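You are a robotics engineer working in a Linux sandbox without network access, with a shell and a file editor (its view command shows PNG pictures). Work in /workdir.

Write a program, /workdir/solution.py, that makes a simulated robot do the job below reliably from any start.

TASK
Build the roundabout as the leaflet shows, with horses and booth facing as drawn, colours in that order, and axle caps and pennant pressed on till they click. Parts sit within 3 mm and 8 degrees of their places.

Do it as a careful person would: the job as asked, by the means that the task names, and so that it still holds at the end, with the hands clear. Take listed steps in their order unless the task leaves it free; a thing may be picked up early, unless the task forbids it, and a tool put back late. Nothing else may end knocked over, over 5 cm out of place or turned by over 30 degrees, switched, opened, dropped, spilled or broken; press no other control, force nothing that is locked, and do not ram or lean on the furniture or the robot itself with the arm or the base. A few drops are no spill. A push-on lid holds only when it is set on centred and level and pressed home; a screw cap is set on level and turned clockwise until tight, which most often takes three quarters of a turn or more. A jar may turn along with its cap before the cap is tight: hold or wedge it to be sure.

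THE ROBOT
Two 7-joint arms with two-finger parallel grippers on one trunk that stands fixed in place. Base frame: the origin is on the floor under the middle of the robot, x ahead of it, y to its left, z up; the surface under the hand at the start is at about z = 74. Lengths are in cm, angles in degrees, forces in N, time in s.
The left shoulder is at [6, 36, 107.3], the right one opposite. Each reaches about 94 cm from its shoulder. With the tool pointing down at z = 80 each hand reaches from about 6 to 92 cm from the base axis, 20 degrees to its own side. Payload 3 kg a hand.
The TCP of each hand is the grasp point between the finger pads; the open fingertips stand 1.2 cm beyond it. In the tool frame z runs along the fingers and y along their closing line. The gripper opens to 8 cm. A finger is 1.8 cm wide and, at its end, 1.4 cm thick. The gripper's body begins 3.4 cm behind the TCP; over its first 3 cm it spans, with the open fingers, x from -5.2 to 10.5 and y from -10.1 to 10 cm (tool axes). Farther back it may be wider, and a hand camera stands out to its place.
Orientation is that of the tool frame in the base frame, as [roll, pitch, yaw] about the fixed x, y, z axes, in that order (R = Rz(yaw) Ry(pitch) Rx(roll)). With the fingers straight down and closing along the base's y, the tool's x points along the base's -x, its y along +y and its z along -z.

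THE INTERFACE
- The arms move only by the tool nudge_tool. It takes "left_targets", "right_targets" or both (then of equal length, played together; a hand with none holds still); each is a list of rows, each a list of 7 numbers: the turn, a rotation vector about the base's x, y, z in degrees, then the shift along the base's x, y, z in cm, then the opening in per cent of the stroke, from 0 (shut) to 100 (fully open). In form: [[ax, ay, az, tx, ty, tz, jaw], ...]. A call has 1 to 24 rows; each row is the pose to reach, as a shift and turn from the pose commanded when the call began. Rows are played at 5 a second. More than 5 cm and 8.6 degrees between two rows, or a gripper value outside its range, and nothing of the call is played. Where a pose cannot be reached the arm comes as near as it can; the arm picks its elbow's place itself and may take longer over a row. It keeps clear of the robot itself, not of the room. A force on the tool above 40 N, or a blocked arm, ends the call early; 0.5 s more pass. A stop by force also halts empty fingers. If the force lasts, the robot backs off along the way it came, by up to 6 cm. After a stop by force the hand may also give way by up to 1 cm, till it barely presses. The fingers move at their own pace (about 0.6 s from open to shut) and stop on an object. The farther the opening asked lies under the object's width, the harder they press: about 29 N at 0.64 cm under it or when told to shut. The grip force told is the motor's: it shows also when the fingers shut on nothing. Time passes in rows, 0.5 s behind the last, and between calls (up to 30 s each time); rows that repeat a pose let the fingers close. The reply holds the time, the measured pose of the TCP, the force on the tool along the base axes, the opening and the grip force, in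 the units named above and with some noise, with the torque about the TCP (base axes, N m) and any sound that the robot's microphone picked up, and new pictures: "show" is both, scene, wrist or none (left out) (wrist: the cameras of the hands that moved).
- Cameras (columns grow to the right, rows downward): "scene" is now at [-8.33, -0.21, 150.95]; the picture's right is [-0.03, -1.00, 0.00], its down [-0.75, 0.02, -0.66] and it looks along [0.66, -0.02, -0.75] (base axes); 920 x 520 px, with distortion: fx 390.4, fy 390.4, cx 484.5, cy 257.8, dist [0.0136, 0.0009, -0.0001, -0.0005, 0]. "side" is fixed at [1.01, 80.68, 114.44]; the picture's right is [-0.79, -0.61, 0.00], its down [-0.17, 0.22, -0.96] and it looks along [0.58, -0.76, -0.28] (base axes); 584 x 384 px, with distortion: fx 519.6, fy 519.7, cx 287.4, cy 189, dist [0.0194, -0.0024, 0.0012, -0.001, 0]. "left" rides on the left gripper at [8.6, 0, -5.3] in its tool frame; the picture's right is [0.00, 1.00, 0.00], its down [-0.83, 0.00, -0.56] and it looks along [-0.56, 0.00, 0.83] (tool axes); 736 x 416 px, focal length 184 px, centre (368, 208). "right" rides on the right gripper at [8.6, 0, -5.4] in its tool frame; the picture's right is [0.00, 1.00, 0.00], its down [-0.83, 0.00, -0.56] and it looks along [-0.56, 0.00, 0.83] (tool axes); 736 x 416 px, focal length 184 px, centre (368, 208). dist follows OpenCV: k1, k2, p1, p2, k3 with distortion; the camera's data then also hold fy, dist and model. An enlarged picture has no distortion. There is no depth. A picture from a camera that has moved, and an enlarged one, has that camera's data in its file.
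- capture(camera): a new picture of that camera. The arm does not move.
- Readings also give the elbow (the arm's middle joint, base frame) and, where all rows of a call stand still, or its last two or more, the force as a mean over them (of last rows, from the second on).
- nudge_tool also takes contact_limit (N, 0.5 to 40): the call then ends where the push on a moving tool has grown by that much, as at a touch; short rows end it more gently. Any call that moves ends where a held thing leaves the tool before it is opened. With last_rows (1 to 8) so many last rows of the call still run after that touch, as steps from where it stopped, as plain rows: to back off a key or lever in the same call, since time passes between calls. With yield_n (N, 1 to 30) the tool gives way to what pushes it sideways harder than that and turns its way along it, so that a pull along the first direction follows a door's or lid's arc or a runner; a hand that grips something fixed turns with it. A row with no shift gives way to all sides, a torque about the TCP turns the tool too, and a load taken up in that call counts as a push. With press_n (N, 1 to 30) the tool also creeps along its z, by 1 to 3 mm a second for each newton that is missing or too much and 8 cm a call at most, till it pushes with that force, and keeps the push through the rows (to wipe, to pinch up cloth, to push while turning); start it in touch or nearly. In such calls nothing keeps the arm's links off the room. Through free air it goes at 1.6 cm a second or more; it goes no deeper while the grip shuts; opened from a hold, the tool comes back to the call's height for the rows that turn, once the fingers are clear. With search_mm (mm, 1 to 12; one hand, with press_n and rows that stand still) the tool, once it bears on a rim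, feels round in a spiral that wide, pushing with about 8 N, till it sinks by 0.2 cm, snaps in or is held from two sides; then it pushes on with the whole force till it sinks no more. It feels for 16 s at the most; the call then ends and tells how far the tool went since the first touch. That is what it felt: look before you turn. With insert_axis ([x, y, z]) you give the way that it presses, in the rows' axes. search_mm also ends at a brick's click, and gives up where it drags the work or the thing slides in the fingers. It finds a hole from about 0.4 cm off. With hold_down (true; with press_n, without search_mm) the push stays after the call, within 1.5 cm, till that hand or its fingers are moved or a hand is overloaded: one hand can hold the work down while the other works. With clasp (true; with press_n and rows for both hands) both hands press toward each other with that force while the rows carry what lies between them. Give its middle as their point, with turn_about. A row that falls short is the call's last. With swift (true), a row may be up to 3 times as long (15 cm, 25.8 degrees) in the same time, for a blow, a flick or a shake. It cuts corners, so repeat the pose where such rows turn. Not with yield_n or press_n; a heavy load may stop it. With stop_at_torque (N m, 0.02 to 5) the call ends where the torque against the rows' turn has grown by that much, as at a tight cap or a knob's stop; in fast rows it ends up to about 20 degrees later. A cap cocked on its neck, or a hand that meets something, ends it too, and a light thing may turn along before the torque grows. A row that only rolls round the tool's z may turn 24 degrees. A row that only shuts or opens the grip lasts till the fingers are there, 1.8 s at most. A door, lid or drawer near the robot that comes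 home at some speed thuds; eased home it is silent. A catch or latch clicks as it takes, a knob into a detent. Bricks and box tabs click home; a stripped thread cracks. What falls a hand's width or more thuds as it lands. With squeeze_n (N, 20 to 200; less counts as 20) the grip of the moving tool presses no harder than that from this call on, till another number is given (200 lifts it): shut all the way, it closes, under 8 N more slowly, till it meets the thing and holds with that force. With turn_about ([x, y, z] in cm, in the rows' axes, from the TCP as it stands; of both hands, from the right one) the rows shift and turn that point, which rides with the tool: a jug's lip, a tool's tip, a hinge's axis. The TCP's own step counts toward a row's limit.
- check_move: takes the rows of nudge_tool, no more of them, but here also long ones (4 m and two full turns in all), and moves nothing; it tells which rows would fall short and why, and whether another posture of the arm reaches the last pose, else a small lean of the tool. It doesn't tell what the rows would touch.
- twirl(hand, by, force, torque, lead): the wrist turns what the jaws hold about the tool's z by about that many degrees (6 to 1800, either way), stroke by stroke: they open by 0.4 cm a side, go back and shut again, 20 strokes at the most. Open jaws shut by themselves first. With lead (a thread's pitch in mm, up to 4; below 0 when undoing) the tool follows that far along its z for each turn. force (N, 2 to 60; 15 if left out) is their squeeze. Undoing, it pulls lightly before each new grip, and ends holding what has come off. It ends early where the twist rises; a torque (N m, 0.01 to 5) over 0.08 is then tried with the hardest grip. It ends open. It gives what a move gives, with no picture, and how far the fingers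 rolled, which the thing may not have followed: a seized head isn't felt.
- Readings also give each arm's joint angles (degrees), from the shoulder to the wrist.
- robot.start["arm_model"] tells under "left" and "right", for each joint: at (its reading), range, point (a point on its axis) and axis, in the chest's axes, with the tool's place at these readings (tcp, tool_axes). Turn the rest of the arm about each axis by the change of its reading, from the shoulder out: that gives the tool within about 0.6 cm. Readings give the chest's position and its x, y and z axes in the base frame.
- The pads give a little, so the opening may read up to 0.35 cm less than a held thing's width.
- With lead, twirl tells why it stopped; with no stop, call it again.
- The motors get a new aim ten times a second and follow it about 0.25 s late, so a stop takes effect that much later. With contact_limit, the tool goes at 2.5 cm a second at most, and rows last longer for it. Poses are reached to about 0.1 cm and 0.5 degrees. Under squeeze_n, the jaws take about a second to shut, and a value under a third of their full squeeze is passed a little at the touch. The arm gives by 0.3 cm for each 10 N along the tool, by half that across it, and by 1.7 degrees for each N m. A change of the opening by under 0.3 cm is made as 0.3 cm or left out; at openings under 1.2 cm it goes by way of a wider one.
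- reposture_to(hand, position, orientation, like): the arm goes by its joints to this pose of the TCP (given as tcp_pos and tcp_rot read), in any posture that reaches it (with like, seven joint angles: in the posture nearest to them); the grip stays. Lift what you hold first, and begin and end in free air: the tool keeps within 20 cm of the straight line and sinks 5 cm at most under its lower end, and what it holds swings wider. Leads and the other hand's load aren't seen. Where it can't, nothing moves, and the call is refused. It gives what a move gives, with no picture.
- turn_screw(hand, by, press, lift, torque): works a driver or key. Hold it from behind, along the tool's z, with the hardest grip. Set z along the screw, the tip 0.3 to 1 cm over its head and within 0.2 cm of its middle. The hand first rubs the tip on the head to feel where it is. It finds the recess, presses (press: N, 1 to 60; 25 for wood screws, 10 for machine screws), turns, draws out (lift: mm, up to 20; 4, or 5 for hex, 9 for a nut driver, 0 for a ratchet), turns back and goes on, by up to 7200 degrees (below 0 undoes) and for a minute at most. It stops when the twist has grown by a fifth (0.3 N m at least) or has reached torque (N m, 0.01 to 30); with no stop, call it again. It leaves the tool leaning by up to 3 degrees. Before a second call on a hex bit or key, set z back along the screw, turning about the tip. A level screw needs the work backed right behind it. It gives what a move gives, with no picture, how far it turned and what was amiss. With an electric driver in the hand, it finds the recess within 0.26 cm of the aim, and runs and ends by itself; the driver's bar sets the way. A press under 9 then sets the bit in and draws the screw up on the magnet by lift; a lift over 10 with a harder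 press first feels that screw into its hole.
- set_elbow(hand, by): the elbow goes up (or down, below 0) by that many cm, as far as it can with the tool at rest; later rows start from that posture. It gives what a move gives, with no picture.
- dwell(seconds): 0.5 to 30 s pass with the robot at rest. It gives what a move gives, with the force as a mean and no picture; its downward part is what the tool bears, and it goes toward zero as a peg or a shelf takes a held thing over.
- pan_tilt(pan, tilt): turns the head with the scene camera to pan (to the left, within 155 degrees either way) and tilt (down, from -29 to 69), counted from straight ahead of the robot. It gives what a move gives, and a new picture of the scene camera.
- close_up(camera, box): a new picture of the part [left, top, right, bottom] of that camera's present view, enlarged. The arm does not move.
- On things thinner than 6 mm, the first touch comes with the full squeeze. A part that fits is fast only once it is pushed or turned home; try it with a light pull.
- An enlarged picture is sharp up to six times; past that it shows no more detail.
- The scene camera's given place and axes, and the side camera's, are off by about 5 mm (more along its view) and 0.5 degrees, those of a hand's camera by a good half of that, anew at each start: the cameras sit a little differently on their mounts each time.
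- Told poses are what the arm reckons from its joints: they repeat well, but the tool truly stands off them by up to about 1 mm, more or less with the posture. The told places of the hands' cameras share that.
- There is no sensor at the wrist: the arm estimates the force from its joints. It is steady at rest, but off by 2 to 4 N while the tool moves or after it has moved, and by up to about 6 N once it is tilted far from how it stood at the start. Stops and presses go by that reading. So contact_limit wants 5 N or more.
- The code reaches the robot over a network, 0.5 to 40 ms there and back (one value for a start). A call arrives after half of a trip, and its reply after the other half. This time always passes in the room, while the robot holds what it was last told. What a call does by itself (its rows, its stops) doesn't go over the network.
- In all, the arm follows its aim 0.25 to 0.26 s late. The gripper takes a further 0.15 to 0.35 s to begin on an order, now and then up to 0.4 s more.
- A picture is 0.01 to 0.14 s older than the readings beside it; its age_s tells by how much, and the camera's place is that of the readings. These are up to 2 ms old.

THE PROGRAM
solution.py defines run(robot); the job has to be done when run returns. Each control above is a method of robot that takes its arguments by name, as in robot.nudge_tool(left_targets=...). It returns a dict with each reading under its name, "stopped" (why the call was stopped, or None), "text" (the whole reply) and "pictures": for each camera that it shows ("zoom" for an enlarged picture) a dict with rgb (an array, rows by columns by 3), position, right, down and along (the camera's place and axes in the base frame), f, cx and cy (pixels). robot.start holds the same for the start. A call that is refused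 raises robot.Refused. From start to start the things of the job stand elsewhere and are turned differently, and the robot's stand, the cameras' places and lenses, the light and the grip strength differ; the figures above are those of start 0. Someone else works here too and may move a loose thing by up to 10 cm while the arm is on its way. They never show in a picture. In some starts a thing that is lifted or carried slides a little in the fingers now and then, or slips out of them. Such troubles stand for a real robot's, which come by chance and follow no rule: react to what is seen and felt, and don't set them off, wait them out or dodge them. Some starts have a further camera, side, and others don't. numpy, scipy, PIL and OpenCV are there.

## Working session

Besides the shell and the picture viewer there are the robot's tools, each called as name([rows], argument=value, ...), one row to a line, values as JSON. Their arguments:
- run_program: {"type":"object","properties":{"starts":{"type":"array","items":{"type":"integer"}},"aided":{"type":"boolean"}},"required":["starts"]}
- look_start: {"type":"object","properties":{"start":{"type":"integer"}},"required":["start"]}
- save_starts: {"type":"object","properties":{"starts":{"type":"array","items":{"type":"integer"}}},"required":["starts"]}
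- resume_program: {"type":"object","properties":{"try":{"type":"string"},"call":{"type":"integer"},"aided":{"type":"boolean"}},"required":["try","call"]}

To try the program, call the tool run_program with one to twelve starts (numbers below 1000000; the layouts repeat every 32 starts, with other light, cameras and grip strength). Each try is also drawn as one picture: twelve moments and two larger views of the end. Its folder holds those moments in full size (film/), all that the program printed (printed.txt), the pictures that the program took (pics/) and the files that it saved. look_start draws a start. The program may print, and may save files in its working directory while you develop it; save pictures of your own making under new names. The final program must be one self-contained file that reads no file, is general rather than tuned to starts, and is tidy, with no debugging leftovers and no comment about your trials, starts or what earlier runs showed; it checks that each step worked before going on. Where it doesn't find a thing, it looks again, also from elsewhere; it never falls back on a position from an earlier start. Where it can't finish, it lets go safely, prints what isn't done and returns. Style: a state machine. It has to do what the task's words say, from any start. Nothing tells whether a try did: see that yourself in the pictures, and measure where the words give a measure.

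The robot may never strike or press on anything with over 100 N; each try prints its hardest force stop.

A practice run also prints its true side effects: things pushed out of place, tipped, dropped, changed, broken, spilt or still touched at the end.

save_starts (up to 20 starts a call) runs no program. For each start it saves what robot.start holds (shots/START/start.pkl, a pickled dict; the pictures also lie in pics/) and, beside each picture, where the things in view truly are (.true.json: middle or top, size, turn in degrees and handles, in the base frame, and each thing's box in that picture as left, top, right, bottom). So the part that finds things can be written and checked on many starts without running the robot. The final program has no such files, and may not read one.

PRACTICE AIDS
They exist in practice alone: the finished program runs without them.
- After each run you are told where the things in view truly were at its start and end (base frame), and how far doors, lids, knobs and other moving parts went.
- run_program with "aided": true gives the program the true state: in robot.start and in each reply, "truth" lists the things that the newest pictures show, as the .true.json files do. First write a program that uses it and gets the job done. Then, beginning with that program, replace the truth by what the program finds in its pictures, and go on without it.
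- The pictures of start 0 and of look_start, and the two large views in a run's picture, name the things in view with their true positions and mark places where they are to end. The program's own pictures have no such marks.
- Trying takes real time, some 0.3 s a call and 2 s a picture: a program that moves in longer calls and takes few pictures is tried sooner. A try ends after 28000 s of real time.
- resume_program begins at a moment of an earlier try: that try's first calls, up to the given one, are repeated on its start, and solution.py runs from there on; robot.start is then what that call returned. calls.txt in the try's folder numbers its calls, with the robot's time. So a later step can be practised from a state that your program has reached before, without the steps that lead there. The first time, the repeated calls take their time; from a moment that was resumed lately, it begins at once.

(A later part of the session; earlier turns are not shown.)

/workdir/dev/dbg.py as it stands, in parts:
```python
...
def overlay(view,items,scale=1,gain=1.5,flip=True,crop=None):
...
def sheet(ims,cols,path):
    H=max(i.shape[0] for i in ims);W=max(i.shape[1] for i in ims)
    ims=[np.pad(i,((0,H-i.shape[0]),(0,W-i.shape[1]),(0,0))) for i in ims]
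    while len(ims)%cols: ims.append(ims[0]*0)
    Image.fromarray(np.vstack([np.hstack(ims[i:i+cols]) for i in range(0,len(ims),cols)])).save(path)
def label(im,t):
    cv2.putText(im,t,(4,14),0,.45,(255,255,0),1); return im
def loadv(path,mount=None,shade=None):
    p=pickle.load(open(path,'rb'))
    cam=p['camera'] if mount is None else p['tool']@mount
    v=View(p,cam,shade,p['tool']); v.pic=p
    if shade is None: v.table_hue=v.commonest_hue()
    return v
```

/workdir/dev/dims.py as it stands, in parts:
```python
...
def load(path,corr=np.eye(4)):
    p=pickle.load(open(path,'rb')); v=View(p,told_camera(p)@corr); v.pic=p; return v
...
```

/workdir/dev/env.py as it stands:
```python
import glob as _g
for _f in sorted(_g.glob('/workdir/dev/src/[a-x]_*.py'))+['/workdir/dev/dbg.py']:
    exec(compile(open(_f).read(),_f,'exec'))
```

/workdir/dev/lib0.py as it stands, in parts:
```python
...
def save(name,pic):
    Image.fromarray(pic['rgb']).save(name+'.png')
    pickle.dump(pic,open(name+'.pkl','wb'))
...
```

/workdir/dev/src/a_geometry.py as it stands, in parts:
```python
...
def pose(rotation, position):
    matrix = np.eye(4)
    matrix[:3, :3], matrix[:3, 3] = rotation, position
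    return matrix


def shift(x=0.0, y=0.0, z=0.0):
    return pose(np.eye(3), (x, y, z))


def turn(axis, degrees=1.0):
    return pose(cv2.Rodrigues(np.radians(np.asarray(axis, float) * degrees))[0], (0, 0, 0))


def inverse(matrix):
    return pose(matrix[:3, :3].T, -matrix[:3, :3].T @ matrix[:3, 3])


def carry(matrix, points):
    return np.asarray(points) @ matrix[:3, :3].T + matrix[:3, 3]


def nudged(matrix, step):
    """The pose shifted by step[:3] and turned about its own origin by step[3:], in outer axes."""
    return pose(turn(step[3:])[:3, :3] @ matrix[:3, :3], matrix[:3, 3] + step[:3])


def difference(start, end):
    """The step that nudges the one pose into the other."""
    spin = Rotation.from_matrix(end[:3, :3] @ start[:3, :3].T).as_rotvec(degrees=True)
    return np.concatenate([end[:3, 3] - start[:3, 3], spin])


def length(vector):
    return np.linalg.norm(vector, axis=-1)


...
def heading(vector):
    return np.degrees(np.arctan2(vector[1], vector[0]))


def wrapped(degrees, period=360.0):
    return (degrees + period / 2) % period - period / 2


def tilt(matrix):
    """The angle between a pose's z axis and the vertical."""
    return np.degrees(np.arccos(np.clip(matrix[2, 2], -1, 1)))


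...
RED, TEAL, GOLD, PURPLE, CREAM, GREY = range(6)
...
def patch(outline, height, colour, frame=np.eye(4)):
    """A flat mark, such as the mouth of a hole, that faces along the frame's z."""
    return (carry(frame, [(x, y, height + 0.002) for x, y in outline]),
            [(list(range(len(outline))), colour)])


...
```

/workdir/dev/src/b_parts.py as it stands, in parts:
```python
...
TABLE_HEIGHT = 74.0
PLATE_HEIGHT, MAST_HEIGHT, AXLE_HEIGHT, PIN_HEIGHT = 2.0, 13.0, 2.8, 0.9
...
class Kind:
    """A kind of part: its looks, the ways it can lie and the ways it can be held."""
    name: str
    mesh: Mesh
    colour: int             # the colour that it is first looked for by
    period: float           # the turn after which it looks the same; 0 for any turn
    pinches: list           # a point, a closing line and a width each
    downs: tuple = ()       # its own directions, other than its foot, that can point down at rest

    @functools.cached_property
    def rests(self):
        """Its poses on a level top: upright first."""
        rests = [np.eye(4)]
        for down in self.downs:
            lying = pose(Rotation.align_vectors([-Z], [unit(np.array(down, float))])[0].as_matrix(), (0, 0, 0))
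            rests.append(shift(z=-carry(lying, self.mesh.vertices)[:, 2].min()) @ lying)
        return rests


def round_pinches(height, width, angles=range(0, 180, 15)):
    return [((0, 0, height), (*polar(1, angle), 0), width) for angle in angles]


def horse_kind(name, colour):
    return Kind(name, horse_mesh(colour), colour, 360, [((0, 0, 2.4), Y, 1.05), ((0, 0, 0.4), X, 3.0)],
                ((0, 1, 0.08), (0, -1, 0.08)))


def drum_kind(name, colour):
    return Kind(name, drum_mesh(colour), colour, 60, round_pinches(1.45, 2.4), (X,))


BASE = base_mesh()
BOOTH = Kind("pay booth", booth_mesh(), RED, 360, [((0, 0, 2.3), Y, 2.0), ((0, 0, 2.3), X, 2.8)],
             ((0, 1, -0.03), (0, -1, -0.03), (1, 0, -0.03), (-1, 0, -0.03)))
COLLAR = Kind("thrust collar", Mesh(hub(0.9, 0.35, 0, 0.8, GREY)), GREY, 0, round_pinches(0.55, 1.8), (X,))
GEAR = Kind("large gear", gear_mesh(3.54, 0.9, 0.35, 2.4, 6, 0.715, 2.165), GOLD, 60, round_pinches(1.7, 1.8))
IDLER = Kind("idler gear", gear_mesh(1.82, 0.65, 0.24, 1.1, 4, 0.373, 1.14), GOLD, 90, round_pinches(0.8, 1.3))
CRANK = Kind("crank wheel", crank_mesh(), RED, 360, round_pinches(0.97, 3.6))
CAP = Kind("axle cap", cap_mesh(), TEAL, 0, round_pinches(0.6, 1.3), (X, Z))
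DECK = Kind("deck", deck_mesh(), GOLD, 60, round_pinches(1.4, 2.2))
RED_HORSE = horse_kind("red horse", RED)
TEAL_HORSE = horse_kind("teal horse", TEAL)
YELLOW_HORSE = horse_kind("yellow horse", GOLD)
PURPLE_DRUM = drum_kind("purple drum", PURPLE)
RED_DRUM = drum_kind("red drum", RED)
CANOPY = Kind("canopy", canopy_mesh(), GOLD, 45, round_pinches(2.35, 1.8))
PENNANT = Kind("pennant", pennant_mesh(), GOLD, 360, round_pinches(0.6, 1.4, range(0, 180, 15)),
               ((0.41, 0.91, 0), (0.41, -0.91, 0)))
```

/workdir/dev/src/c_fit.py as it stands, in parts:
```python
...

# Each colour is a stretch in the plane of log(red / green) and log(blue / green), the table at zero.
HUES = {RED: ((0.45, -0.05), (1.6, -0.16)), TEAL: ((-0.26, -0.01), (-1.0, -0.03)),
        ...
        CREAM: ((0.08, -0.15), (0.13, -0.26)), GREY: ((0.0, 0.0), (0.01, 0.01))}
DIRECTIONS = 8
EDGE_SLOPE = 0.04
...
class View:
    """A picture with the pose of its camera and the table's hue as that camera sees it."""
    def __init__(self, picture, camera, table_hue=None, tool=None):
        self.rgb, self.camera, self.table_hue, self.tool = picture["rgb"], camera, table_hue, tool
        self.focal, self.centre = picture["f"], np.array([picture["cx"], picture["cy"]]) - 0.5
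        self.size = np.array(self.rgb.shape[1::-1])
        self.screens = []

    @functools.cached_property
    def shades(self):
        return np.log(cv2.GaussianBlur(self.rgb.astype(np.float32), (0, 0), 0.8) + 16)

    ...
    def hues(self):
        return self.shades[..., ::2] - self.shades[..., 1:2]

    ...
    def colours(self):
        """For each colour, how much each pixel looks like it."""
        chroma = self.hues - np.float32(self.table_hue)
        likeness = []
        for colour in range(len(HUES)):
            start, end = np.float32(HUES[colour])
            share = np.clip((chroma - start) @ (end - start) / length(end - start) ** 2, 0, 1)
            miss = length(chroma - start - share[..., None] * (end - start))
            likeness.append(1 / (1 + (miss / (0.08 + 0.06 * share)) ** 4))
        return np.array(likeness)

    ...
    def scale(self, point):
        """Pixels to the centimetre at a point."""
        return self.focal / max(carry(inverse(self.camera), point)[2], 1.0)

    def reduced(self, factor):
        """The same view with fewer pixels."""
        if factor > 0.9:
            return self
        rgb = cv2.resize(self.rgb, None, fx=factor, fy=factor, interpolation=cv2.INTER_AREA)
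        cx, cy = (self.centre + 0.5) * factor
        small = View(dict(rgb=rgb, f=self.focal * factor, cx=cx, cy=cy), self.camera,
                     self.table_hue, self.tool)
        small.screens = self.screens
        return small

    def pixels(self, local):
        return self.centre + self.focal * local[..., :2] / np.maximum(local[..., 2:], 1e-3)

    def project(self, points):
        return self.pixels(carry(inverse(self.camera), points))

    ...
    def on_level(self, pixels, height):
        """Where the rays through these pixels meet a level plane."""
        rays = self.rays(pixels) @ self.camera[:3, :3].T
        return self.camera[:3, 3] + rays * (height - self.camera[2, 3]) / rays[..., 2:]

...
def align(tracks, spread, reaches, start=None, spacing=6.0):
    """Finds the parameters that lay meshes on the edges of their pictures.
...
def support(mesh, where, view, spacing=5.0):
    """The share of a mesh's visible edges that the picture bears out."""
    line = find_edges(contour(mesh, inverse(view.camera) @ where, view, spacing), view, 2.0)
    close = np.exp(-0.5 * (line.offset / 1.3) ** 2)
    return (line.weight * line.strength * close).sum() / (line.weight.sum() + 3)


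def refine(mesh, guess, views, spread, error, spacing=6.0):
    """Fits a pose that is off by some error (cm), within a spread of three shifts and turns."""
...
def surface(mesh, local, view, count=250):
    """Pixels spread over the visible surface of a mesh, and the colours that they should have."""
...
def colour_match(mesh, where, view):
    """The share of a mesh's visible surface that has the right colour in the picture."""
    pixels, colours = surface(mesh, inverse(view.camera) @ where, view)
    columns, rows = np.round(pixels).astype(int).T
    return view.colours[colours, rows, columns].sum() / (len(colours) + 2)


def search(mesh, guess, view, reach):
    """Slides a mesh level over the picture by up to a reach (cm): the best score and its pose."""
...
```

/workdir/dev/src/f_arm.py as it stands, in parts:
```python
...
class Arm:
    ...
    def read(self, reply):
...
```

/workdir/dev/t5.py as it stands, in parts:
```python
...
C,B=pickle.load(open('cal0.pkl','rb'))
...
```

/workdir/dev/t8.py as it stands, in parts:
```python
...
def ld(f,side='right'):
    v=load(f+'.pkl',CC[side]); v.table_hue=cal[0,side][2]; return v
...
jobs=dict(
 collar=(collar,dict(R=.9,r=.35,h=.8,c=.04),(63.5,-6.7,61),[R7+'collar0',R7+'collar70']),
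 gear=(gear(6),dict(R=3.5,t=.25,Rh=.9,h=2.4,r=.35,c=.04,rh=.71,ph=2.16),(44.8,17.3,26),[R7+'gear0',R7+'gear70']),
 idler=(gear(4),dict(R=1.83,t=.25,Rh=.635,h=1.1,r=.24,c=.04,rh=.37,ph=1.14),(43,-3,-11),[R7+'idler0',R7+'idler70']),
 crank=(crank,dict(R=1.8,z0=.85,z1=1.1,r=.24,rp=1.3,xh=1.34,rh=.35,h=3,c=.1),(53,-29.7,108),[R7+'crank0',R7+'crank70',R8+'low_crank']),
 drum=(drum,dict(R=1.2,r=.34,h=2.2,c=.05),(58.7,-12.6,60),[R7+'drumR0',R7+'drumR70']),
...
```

View /workdir/dev/s1.png

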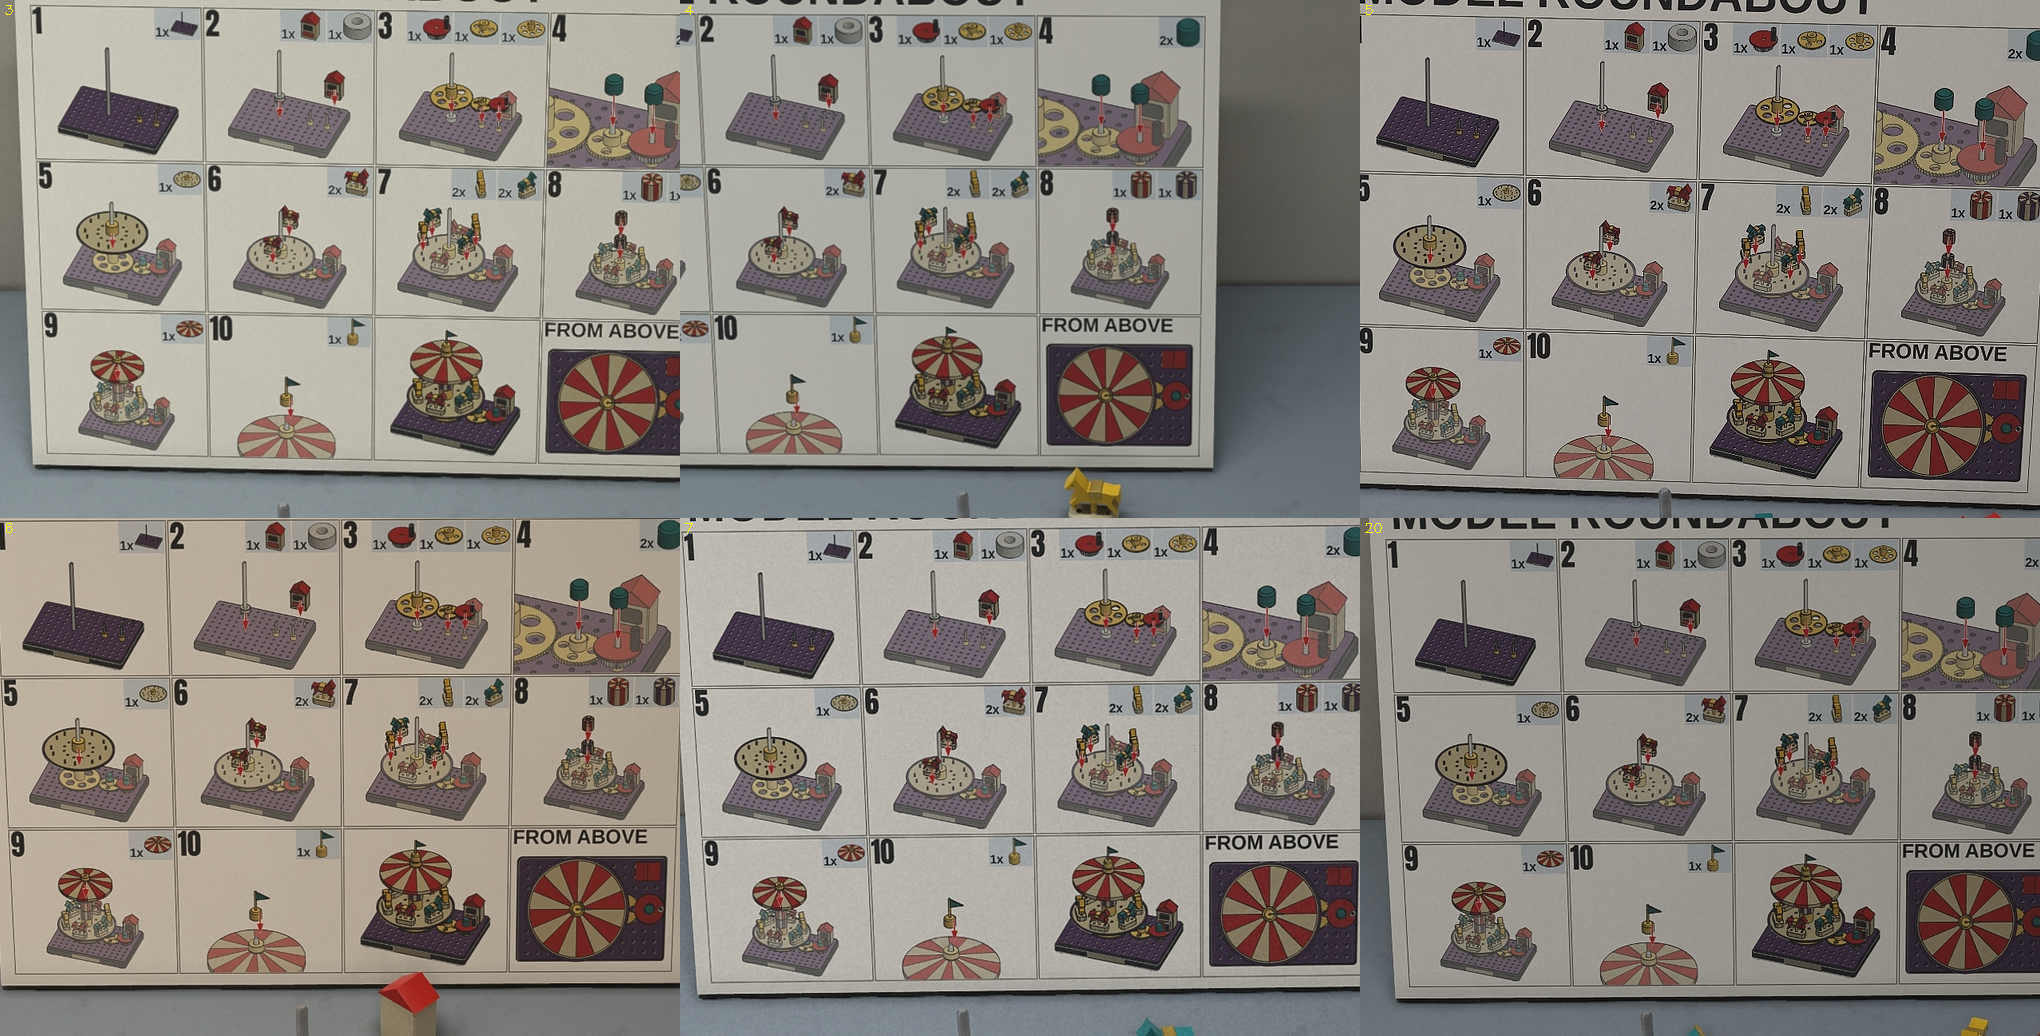

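View /workdir/dev/s2.png

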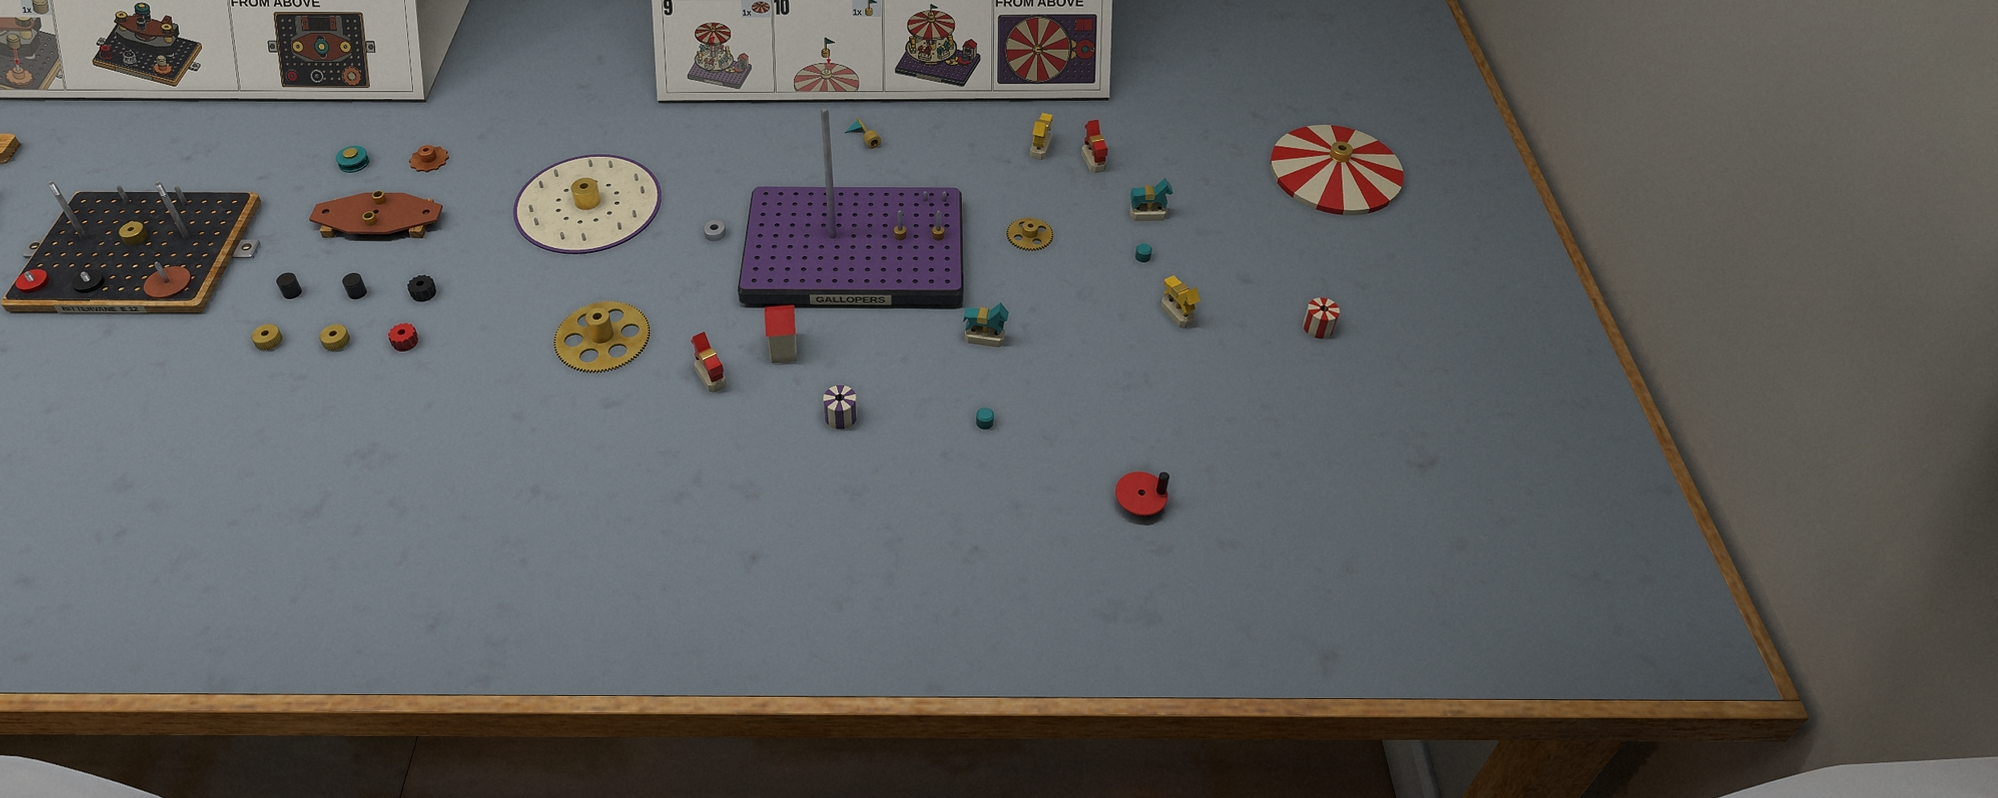

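```bash
cd /workdir/dev; cat > src/e_find.py <<'EOF'


# ---------------------------------------------------------------------------------------------
# Finding parts
# ---------------------------------------------------------------------------------------------

SEARCH_SCALE = 13.0     # pixels to the centimetre at which a search is made
SURE, LIKELY = 0.68, 0.55
UPRIGHT_SPREAD = (0.3, 0.3, 0.03, 0.0, 0.0, 8.0)
LYING_SPREAD = (0.3, 0.3, 0.05, 4.0, 4.0, 8.0)


@dataclass(eq=False)
class Thing:
    kind: Kind
    pose: np.ndarray
    score: float = 1.0

    @property
    def middle(self):
        return carry(self.pose, self.kind.mesh.middle)


def likeness(mesh, where, view):
    """How well the picture bears out a mesh at a pose, from 0 to 1."""
    small = view.reduced(24.0 / view.scale(carry(where, mesh.middle)))
    return 0.65 * support(mesh, where, small, 3.0) + 0.35 * colour_match(mesh, where, small)


def settle(kind, guesses, view, reach):
    """The part that fits the picture best within a reach (cm) of one of the guessed poses."""
    small = view.reduced(SEARCH_SCALE / view.scale(carry(guesses[0], kind.mesh.middle)))
    found = sorted((search(kind.mesh, guess, small, reach) for guess in guesses), key=lambda hit: -hit[0])
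    things = []
    for score, where in found[:3]:
        if score > 0.85 * found[0][0]:
            spread = np.array(UPRIGHT_SPREAD if tilt(where) < 5 else LYING_SPREAD)
            where = refine(kind.mesh, where, [small], spread, 0.25, 3.0)
            if small is not view:
                where = refine(kind.mesh, where, [view], spread * (1, 1, 0.3, 1, 1, 1), 0.06)
            things.append(Thing(kind, where, likeness(kind.mesh, where, view)))
    return max(things, key=lambda thing: thing.score, default=Thing(kind, guesses[0], 0.0))


def spins(kind, rest):
    """The turns about the vertical at which a part at rest looks different."""
    period = kind.period if tilt(rest) % 179 < 5 else 360
    return np.arange(0, period or 1, 20 if kind.mesh.radius < 3 else period / 8)


def blobs(view, colour):
    """The middles and sizes (pixels) of the patches of a colour; of grey, the dark spots."""
    if colour == GREY:
        light = view.shades[..., 1]
        mask = (cv2.morphologyEx(light, cv2.MORPH_BLACKHAT, np.ones((15, 15))) > 0.25)
        mask &= view.colours[GREY] > 0.4
    else:
        mask = view.colours[colour] > 0.5
        mask = cv2.morphologyEx(mask.astype(np.uint8), cv2.MORPH_CLOSE, np.ones((3, 3)))
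    _, _, stats, middles = cv2.connectedComponentsWithStats(mask.astype(np.uint8))
    return [(middle, area) for middle, area in zip(middles[1:], stats[1:, cv2.CC_STAT_AREA]) if area >= 8]


def silhouette(view, items):
    """The pixels that meshes at their poses cover."""
    mask = np.zeros(view.rgb.shape[:2], np.uint8)
    for mesh, where in items:
        local = carry(inverse(view.camera) @ where, mesh.triangles)
        for corners in view.pixels(local[(local[..., 2] > 0.5).all(1)]):
            cv2.fillConvexPoly(mask, np.round(corners).astype(np.int32), 1)
    return mask


def guesses_at(kind, rests, view, pixel, area, level):
    """The poses that would give a patch of the part's colour of about that size there."""
    guesses = []
    for rest in rests:
        rest = shift(*-carry(rest, kind.mesh.middle) * (1, 1, 0)) @ rest
        spot = view.on_level(pixel, level + carry(rest, kind.mesh.middle)[2])
        across = np.sqrt(area) / view.scale(spot)
        if kind.patch_size[0] <= across <= kind.patch_size[1]:
            guesses += [shift(*spot[:2], level) @ turn(Z, spin) @ rest for spin in spins(kind, rest)]
    return guesses


def detect(view, wanted, level, ignored):
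    """The parts of the wanted kinds (a list, with repeats) on a level top, but for ignored pixels."""
    patches = {colour: blobs(view, colour) for colour in {kind.colour for kind in wanted}}
    sure, tried = [], []
    for rests in (slice(0, 1), slice(1, None)):
        for kind in dict.fromkeys(wanted):
            if wanted.count(kind) > sum(thing.kind is kind for thing in sure):
                for pixel, area in patches[kind.colour]:
                    guesses = guesses_at(kind, kind.rests[rests], view, pixel, area, level)
                    if guesses and not ignored[int(pixel[1]), int(pixel[0])]:
                        tried.append(settle(kind, guesses, view, 0.7 + 0.25 * kind.mesh.radius))
        sure = [thing for thing in best_of(tried, wanted) if thing.score > SURE]
        ignored = ignored | silhouette(view, [(thing.kind.mesh, thing.pose) for thing in sure])
    return best_of(tried, wanted)


def best_of(things, wanted):
    """The likeliest things that don't stand in each other's place, no more than are wanted."""
    chosen = []
    for thing in sorted(things, key=lambda thing: -thing.score):
        room = wanted.count(thing.kind) > sum(other.kind is thing.kind for other in chosen)
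        if thing.score > LIKELY and room and not any(overlap(thing, other) for other in chosen):
            chosen.append(thing)
    return chosen


def overlap(one, other):
    radii = sorted(thing.kind.mesh.radius for thing in (one, other))
    return length((one.middle - other.middle)[:2]) < 0.7 * radii[1]


def find_base(view):
    """The base's pose from the largest purple patch in a picture, and how well it fits."""
    patches = blobs(view, PURPLE)
    if not patches:
        return None, 0.0
    level = TABLE_HEIGHT + PLATE_HEIGHT
    middle = view.on_level(max(patches, key=lambda patch: patch[1])[0], level)
    guesses = [shift(*middle) @ turn(Z, yaw) @ shift(*-BASE.middle[:2]) for yaw in range(0, 360, 5)]
    small = view.reduced(0.6 * SEARCH_SCALE / view.scale(middle))
    where = max((search(BASE, guess, small, 1.5) for guess in guesses), key=lambda hit: hit[0])[1]
    return fit_base([where, where @ shift(*BASE.middle[:2]) @ turn(Z, 180) @ shift(*-BASE.middle[:2])], view, 1.0)


def fit_base(guesses, view, reach):
    """The base's pose in the frame that the view's camera is believed in, and how well it fits."""
    small = view.reduced(SEARCH_SCALE / view.scale(guesses[0][:3, 3]))
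    fits = []
    for guess in guesses:
        where = max((search(BASE, shift(z=rise) @ guess, small, reach) for rise in (-0.6, 0, 0.6)),
                    key=lambda hit: hit[0])[1]
        where = refine(BASE, where, [small], (0.3, 0.3, 0.4, 0.7, 0.7, 2.0), 0.3)
        where = refine(BASE, where, [view], (0.3, 0.3, 0.3, 0.5, 0.5, 1.0), 0.1)
        fits.append((where, support(BASE, where, view)))
    return max(fits, key=lambda fit: fit[1])
EOF
python - <<'EOF'
s=open('src/b_parts.py').read()
s=s.replace('''    period: float           # the''','''    patch_size: tuple       # between what widths (cm) a square of that patch's area lies
    period: float           # the''')
s=s.replace("colour, 360, [((0, 0, 2.4)","colour, (0.8, 3.2), 360, [((0, 0, 2.4)").replace("colour, 60, round","colour, (0.7, 3.0), 60, round")
for a,b in (("RED, 360, [((0, 0, 2.3)","RED, (1.0, 4.0), 360, [((0, 0, 2.3)"),("GREY, 0, round","GREY, (0.2, 1.8), 0, round"),("GOLD, 60, round_pinches(1.7","GOLD, (3.5, 7.0), 60, round_pinches(1.7"),("GOLD, 90,","GOLD, (1.6, 4.2), 90,"),("RED, 360, round","RED, (1.6, 4.0), 360, round"),("TEAL, 0,","TEAL, (0.7, 2.0), 0,"),("GOLD, 60, round_pinches(1.4","GOLD, (1.5, 3.5), 60, round_pinches(1.4"),("GOLD, 45,","GOLD, (0.9, 2.6), 45,"),("GOLD, 360, round","GOLD, (0.8, 2.2), 360, round")):
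    assert a in s,a; s=s.replace(a,b)
open('src/b_parts.py','w').write(s)
s=open('src/c_fit.py').read()
s=s.replace('''        if factor > 0.9:
            return self
        rgb = cv2.resize(self.rgb, None, fx=factor, fy=factor, interpolation=cv2.INTER_AREA)
        cx, cy = (self.centre + 0.5) * factor
        small = View(dict(rgb=rgb, f=self.focal * factor, cx=cx, cy=cy), self.camera,
                     self.table_hue, self.tool)
        small.screens = self.screens
        return small
''','''        divisor = int(1 / factor + 0.35)
        if divisor < 2:
            return self
        if divisor not in self.smaller:
            rgb = cv2.resize(self.rgb, None, fx=1 / divisor, fy=1 / divisor, interpolation=cv2.INTER_AREA)
            cx, cy = (self.centre + 0.5) / divisor
            self.smaller[divisor] = View(dict(rgb=rgb, f=self.focal / divisor, cx=cx, cy=cy), None, self.table_hue)
        small = self.smaller[divisor]
        small.camera, small.screens = self.camera, self.screens
        return small
''').replace("        self.screens = []\n","        self.screens, self.smaller = [], {}\n")
open('src/c_fit.py','w').write(s)
EOF
cat >> dbg.py <<'EOF'
NAMES={'idler gear':IDLER,'red crank wheel':CRANK,'roundabout deck':DECK,'purple striped drum':PURPLE_DRUM,'red striped drum':RED_DRUM,'striped canopy':CANOPY,'thrust collar':COLLAR,'large gear':GEAR,'pay booth':BOOTH,'red horse':RED_HORSE,'teal horse':TEAL_HORSE,'yellow horse':YELLOW_HORSE,'axle cap':CAP}
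ALL=[BOOTH,COLLAR,GEAR,IDLER,CRANK,CAP,CAP,DECK,RED_HORSE,RED_HORSE,TEAL_HORSE,TEAL_HORSE,YELLOW_HORSE,YELLOW_HORSE,PURPLE_DRUM,RED_DRUM,CANOPY,PENNANT]
def truth(s):
    out={}
    for f in glob.glob(f'/workdir/shots/{s%32}/**/*.true.json',recursive=True):
        d=json.load(open(f))
        for t in (d if isinstance(d,list) else d.get('things',d)): out[t['name'],tuple(t['centre'])]=t
    return list(out.values())
EOF
cat > t13.py <<'EOF'
from env import *
for s in map(int,sys.argv[1:]):
    t=time.time(); v=loadv(f'../runs/011_start{s}/scene.pkl'); B,sc=find_base(v); print(s,'base',B[:3,3],difference(turn(Z,-90),B)[3:],round(sc,2),round(time.time()-t,1))
    B1=shift(*B[:2,3],76)@turn(Z,heading(B[:,0])); 
    sp=np.r_[[.5]*3,[.5]*3]; cam=v.camera
    Bt=shift(round((B[0,3]-64.7)/5)*5+64.7,round((B[1,3]-8)/5)*5+8,76)@turn(Z,-90)
    x=align([(BASE,v,lambda x:inverse(nudged(cam,x))@Bt)],sp,[3,2,2],start=difference(cam,Bt@inverse(B)@cam)); v.camera=nudged(cam,x); print(x)
    ign=silhouette(v,[(BASE,Bt)])
    rows=v.project(np.array([[Bt[0,3]+17,0,74.]]))[0,1]; 
    th=detect(v,ALL,74,ign); print('t',round(time.time()-t,1),len(th))
    T=truth(s); out=[]
    for h in th:
        c=[t for t in T if NAMES[t['name']] is h.kind]
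        if c:
            q=min(c,key=lambda t:length(np.array(t['centre'][:2])-h.middle[:2])); e=length(np.array(q['centre'][:2])-h.middle[:2]); ey=wrapped(heading(h.pose[:,0])-q['yaw'],h.kind.period or 1)
        else: e=ey=0
        out.append(f'{h.kind.name} {h.score:.2f} e{e:.1f}/{ey:.0f}'+(f' tilt{tilt(h.pose):.0f}' if tilt(h.pose)>5 else ''))
    print('; '.join(out))
    Image.fromarray(overlay(v,[(h.kind.mesh,h.pose) for h in th],gain=1.2,flip=False)).save('s1.png')
EOF
python t13.py 3 4 5 6 7 20
```

```text
3 base [64.702  8.025 75.917] [0.15  0.371 0.237] 0.91 2.6
[-0.282  0.025  0.082  0.001 -0.108 -0.042]
t 9.0 13
thrust collar 0.91 e0.1/-0; crank wheel 0.84 e0.0/1; teal horse 0.81 e0.0/1; pay booth 0.81 e0.0/-0; axle cap 0.80 e25.8/0; axle cap 0.79 e0.0/-0; yellow horse 0.79 e0.1/3; yellow horse 0.78 e0.0/1; teal horse 0.78 e0.1/-1; red horse 0.77 e0.0/-3; red horse 0.77 e0.1/2; purple drum 0.76 e0.0/-2; red drum 0.75 e0.1/3
4 base [64.943  8.651 75.966] [ 0.039 -0.222  0.214] 0.93 2.2
[-0.019 -0.138  0.004 -0.136  0.085 -0.263]
t 7.9 13
thrust collar 0.92 e0.0/-0; pay booth 0.87 e0.0/-0; axle cap 0.82 e14.1/-0; axle cap 0.81 e0.1/-0; teal horse 0.80 e0.1/1; red horse 0.79 e0.1/-1; crank wheel 0.79 e0.0/7; teal horse 0.79 e0.1/2; yellow horse 0.78 e0.1/-0; purple drum 0.78 e0.0/2; red horse 0.77 e0.1/-0; red drum 0.75 e0.1/-1; yellow horse 0.70 e0.0/-0
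5 base [70.769  2.061 76.027] [-0.356 -0.442 -0.353] 0.92 2.8
[-0.405  0.176  0.111  0.287  0.295  0.279]
t 10.6 13
pay booth 0.89 e0.0/0; axle cap 0.89 e25.6/0; teal horse 0.88 e0.1/-2; thrust collar 0.87 e0.1/-0; teal horse 0.86 e0.1/-0; red horse 0.83 e0.1/-1; red horse 0.83 e0.1/-0; axle cap 0.82 e0.0/-0; yellow horse 0.82 e0.1/-1; purple drum 0.82 e0.1/0; crank wheel 0.81 e0.0/-2; yellow horse 0.81 e0.1/-0; red drum 0.80 e0.1/-1
6 base [69.522  2.973 76.454] [0.056 0.419 0.529] 0.9 2.5
[-0.333  0.029  0.128  0.216  0.042 -0.189]
t 9.2 14
thrust collar 0.91 e0.0/0; pay booth 0.88 e0.0/-3; teal horse 0.83 e0.2/0; axle cap 0.82 e0.1/0; red horse 0.81 e0.1/-1; purple drum 0.81 e0.1/-0; axle cap 0.80 e40.8/0; yellow horse 0.80 e0.1/1; teal horse 0.80 e0.1/-0; crank wheel 0.80 e0.0/-1; red horse 0.78 e0.1/0; red drum 0.77 e0.1/3; yellow horse 0.76 e0.1/1; pennant 0.61 e0.0/0 tilt90
7 base [70.057  8.475 75.942] [0.027 0.143 0.449] 0.92 2.4
[-0.317 -0.092  0.032  0.008  0.023 -0.286]
t 8.2 13
thrust collar 0.89 e0.1/0; pay booth 0.88 e0.1/2; teal horse 0.85 e0.1/1; teal horse 0.84 e0.1/-1; crank wheel 0.81 e0.2/-26; red horse 0.81 e0.1/1; axle cap 0.81 e0.1/-0; axle cap 0.81 e38.7/0; purple drum 0.80 e0.2/2; red horse 0.79 e0.1/0; yellow horse 0.76 e0.2/-2; yellow horse 0.76 e0.2/0; red drum 0.74 e0.1/4
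20 base [69.086  7.999 75.279] [ 0.419  0.703 -0.105] 0.92 2.5
[-0.126  0.049  0.199 -0.25  -0.495  0.21 ]
t 8.7 13
thrust collar 0.89 e0.1/-0; axle cap 0.86 e0.1/0; pay booth 0.85 e0.2/180; teal horse 0.85 e0.0/-1; crank wheel 0.83 e0.1/4; axle cap 0.81 e21.9/-0; teal horse 0.81 e0.0/2; purple drum 0.81 e0.1/-1; red horse 0.79 e0.1/1; yellow horse 0.79 e0.1/1; yellow horse 0.78 e0.0/-0; red drum 0.78 e0.1/1; red horse 0.78 e0.1/1
```

```bash
cd /workdir/dev; cat > t14.py <<'EOF'
from env import *
import t8
acc={}
def add(v,kind,T,tag):
    px,col=surface(kind.mesh,inverse(v.camera)@T,v,900); c,r=np.round(px).astype(int).T
    h=v.hues[r,c]-v.table_hue
    for k in set(col): acc.setdefault((tag,k,kind.name if k==GOLD else ''),[]).append(h[col==k])
for s in (3,4,5,6,7,20):
    v=loadv(f'../runs/011_start{s}/scene.pkl'); B,sc=find_base(v); Bt=shift(round((B[0,3]-64.7)/5)*5+64.7,round((B[1,3]-8)/5)*5+8,76)@turn(Z,-90); v.camera=Bt@inverse(B)@v.camera
    for t in truth(s):
        k=NAMES[t['name']]; th=settle(k,[shift(*t['centre'][:2],74)@turn(Z,t['yaw'])],v,.8); add(v,k,th.pose,'scene')
for n,k in dict(gear=GEAR,idler=IDLER,canopy=CANOPY,deck=DECK,drum=RED_DRUM,booth=BOOTH,crank=CRANK,cap=CAP,collar=COLLAR).items():
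    x,y,yaw=t8.jobs[n][2]
    for f in t8.jobs[n][3]:
        v=t8.ld(f,'left' if n=='deck' else 'right'); th=settle(k,[shift(x,y,74)@turn(Z,yaw)],v,.8); add(v,k,th.pose,'hand'); print(n,round(th.score,2),end='; ')
print()
for key in sorted(acc):
    h=np.concatenate(acc[key]); print(key,np.percentile(h[:,0],[10,50,90]),np.percentile(h[:,1],[10,50,90]))
EOF
python t14.py
```

```text
gear 0.63; gear 0.69; idler 0.6; idler 0.68; canopy 0.86; canopy 0.85; deck 0.92; deck 0.91; deck 0.91; deck 0.91; drum 0.85; drum 0.87; booth 0.88; booth 0.88; booth 0.88; crank 0.78; crank 0.83; crank 0.75; cap 0.86; cap 0.89; collar 0.67; collar 0.85; 
('hand', np.int64(0), '') [0.546 0.909 1.107] [-0.165 -0.107 -0.03 ]
('hand', np.int64(1), '') [-0.534 -0.444 -0.295] [-0.075 -0.035 -0.013]
('hand', np.int64(2), 'canopy') [0.228 0.247 0.436] [-0.706 -0.645 -0.499]
('hand', np.int64(2), 'deck') [0.228 0.253 0.277] [-0.731 -0.679 -0.572]
('hand', np.int64(2), 'idler gear') [0.205 0.252 0.319] [-0.815 -0.693 -0.608]
('hand', np.int64(2), 'large gear') [0.211 0.249 0.317] [-0.805 -0.68  -0.618]
('hand', np.int64(3), '') [0.203 0.276 0.306] [0.125 0.279 0.337]
('hand', np.int64(4), '') [0.092 0.107 0.125] [-0.224 -0.207 -0.179]
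('hand', np.int64(5), '') [-0.004  0.051  0.174] [-0.12  -0.036  0.011]
('scene', np.int64(0), '') [0.493 1.037 1.233] [-0.2   -0.121 -0.05 ]
('scene', np.int64(1), '') [-0.717 -0.536 -0.183] [-0.078 -0.022 -0.006]
('scene', np.int64(2), 'canopy') [0.227 0.296 0.445] [-0.756 -0.621 -0.451]
('scene', np.int64(2), 'deck') [0.193 0.245 0.283] [-0.817 -0.682 -0.434]
('scene', np.int64(2), 'idler gear') [0.196 0.233 0.287] [-0.76  -0.634 -0.481]
('scene', np.int64(2), 'large gear') [0.193 0.225 0.277] [-0.767 -0.652 -0.506]
('scene', np.int64(2), 'red horse') [0.194 0.26  0.512] [-0.632 -0.522 -0.339]
('scene', np.int64(2), 'teal horse') [-0.053  0.128  0.206] [-0.611 -0.432 -0.235]
('scene', np.int64(2), 'yellow horse') [0.187 0.254 0.284] [-1.193 -0.862 -0.475]
('scene', np.int64(3), '') [0.101 0.185 0.273] [-0.029  0.124  0.275]
('scene', np.int64(4), '') [0.068 0.106 0.184] [-0.211 -0.184 -0.103]
('scene', np.int64(5), '') [-0.002  0.05   0.229] [-0.264 -0.03   0.002]
```

```bash
cd /workdir/dev; python - <<'EOF'
s=open('src/c_fit.py').read()
a=s.index("# Each colour is"); b=s.index("DIRECTIONS = 8")
s=s[:a]+'''# Each colour is a stretch, and a width round it, in the plane of log(red / green) and
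# log(blue / green) that has the table's hue at zero.
HUES = {RED: ((0.5, -0.07), (1.6, -0.16), 0.14), TEAL: ((-0.26, -0.01), (-1.0, -0.03), 0.11),
        GOLD: ((0.18, -0.52), (0.3, -1.4), 0.15), PURPLE: ((0.17, 0.15), (0.36, 0.42), 0.09),
        CREAM: ((0.09, -0.16), (0.11, -0.24), 0.09), GREY: ((0.0, 0.0), (0.04, -0.03), 0.08)}
'''+s[b:]
s=s.replace("start, end = np.float32(HUES[colour])","start, end, width = (np.float32(entry) for entry in HUES[colour])").replace("(miss / (0.08 + 0.06 * share))","(miss / width)")
open('src/c_fit.py','w').write(s)
EOF
python t13.py 3 4 5 6 7 20
```

```text
3 base [64.694  8.025 75.925] [0.152 0.377 0.239] 0.91 2.5
[-0.282  0.025  0.082  0.001 -0.108 -0.042]
t 14.4 18
thrust collar 0.92 e0.1/-0; deck 0.90 e0.1/-0; large gear 0.87 e0.1/0; canopy 0.86 e0.1/-0; yellow horse 0.86 e0.1/3; idler gear 0.85 e0.1/3; crank wheel 0.84 e0.0/1; yellow horse 0.84 e0.0/1; teal horse 0.83 e0.0/1; pay booth 0.81 e0.0/-1; axle cap 0.81 e25.8/0; teal horse 0.80 e0.1/-1; axle cap 0.79 e0.0/-0; red horse 0.79 e0.1/2; red horse 0.79 e0.0/-3; pennant 0.78 e0.0/0 tilt90; purple drum 0.78 e0.0/-2; red drum 0.76 e0.1/3
4 base [64.407  8.638 76.52 ] [0.243 0.186 0.406] 0.92 2.4
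[-0.    -0.136 -0.032 -0.145  0.078 -0.257]
t 13.1 18
thrust collar 0.93 e0.0/-0; deck 0.91 e0.0/0; canopy 0.88 e0.1/-0; large gear 0.88 e0.1/1; pay booth 0.87 e0.0/-0; axle cap 0.84 e14.1/-0; red horse 0.82 e0.1/-1; axle cap 0.82 e0.1/-0; teal horse 0.81 e0.1/1; teal horse 0.80 e0.1/2; red horse 0.80 e0.1/-0; purple drum 0.79 e0.0/2; crank wheel 0.78 e0.0/7; idler gear 0.78 e0.0/2; yellow horse 0.77 e0.0/-0; red drum 0.77 e0.0/-1; pennant 0.70 e0.0/0; yellow horse 0.56 e61.5/-59 tilt96
5 base [70.266  2.087 76.509] [-0.168 -0.098 -0.185] 0.9 2.6
[-0.387  0.186  0.078  0.281  0.289  0.275]
t 16.9 18
thrust collar 0.91 e0.1/-0; large gear 0.91 e0.0/0; canopy 0.91 e0.0/-0; deck 0.90 e0.1/-1; axle cap 0.90 e25.6/0; pay booth 0.89 e0.0/0; yellow horse 0.88 e0.1/-1; teal horse 0.88 e0.1/-2; teal horse 0.87 e0.1/-0; idler gear 0.86 e0.1/1; red horse 0.86 e0.1/-1; red horse 0.86 e0.1/0; yellow horse 0.85 e0.1/-0; purple drum 0.83 e0.1/0; axle cap 0.83 e0.0/-0; red drum 0.82 e0.1/-1; crank wheel 0.82 e0.0/-2; pennant 0.81 e0.0/0 tilt90
6 base [70.117  2.946 75.877] [-0.177  0.012  0.309] 0.91 2.4
[-0.329  0.03   0.122  0.214  0.041 -0.188]
t 15.0 18
thrust collar 0.92 e0.0/0; deck 0.90 e0.0/0; large gear 0.89 e0.1/0; pay booth 0.88 e0.0/-3; canopy 0.88 e0.0/-0; yellow horse 0.87 e0.1/1; idler gear 0.86 e0.1/-2; teal horse 0.85 e0.2/0; red horse 0.84 e0.1/-2; yellow horse 0.83 e0.1/1; axle cap 0.83 e0.1/0; purple drum 0.83 e0.1/-0; axle cap 0.82 e40.8/0; teal horse 0.81 e0.1/-0; red horse 0.80 e0.1/0; crank wheel 0.80 e0.0/-0; red drum 0.80 e0.1/2; pennant 0.73 e0.0/0
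7 base [70.051  8.474 75.948] [0.027 0.147 0.45 ] 0.92 2.4
[-0.317 -0.092  0.032  0.008  0.022 -0.286]
t 14.6 18
thrust collar 0.92 e0.1/0; large gear 0.90 e0.2/0; deck 0.90 e0.2/-0; pay booth 0.89 e0.1/2; canopy 0.88 e0.2/0; teal horse 0.86 e0.1/0; teal horse 0.85 e0.1/-1; red horse 0.84 e0.1/1; yellow horse 0.84 e0.2/0; yellow horse 0.83 e0.2/-2; idler gear 0.83 e0.0/-1; red horse 0.82 e0.1/0; purple drum 0.82 e0.2/2; axle cap 0.82 e0.1/-0; axle cap 0.82 e38.7/0; crank wheel 0.81 e0.2/-26; red drum 0.76 e0.1/4; pennant 0.74 e0.0/0 tilt90
20 base [69.078  7.999 75.286] [ 0.421  0.708 -0.104] 0.92 2.6
[-0.126  0.049  0.199 -0.25  -0.495  0.21 ]
t 14.7 18
thrust collar 0.91 e0.1/-0; deck 0.90 e0.1/0; canopy 0.89 e0.0/0; large gear 0.88 e0.1/1; axle cap 0.87 e0.1/0; teal horse 0.87 e0.0/-1; pay booth 0.85 e0.2/180; yellow horse 0.85 e0.1/1; yellow horse 0.85 e0.0/-0; teal horse 0.83 e0.0/2; crank wheel 0.83 e0.1/4; purple drum 0.82 e0.1/-1; axle cap 0.82 e21.9/-0; idler gear 0.81 e0.0/-5; red horse 0.81 e0.1/-3; red horse 0.81 e0.1/1; red drum 0.79 e0.1/1; pennant 0.69 e0.0/0 tilt90
```

```bash
cd /workdir/dev; cat > t15.py <<'EOF'
from env import *
ims=[]
def crop(v,T,items,r=45,k=4):
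    p=v.project(T[:3,3]+Z*1.5).astype(int); c=dict(rgb=v.rgb[max(p[1]-r,0):p[1]+r,p[0]-r:p[0]+r],f=v.focal,cx=v.centre[0]+.5-(p[0]-r),cy=v.centre[1]+.5-max(p[1]-r,0))
    return overlay(View(c,v.camera),items,scale=k,flip=False,gain=1.3)
for s in (3,4,5,6,7,20):
    v=loadv(f'../runs/011_start{s}/scene.pkl'); B,sc=find_base(v); Bt=shift(round((B[0,3]-64.7)/5)*5+64.7,round((B[1,3]-8)/5)*5+8,76)@turn(Z,-90); v.camera=Bt@inverse(B)@v.camera
    th=detect(v,[PENNANT],74,silhouette(v,[(BASE,Bt)]))
    ims.append(label(crop(v,th[0].pose,[(PENNANT.mesh,th[0].pose)]),f'{s} {th[0].score:.2f}'))
    if s==4: ims.append(crop(v,shift(77,1.5,74),[]))
    if s==7: ims.append(crop(v,shift(78,-17,74),[]))
sheet(ims,4,'s1.png')
EOF
python t15.py
```

```text
Traceback (most recent call last):
  File "/workdir/dev/t15.py", line 9, in <module>
    ims.append(label(crop(v,th[0].pose,[(PENNANT.mesh,th[0].pose)]),f'{s} {th[0].score:.2f}'))
                     ~~~~^^^^^^^^^^^^^^^^^^^^^^^^^^^^^^^^^^^^^^^^^^
  File "/workdir/dev/t15.py", line 5, in crop
    return overlay(View(c,v.camera),items,scale=k,flip=False,gain=1.3)
  File "/workdir/dev/dbg.py", line 6, in overlay
    im=cv2.resize(im,None,fx=scale,fy=scale,interpolation=cv2.INTER_CUBIC)
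cv2.error: OpenCV(4.12.0) /io/opencv/modules/imgproc/src/resize.cpp:4208: error: (-215:Assertion failed) !ssize.empty() in function 'resize'
```

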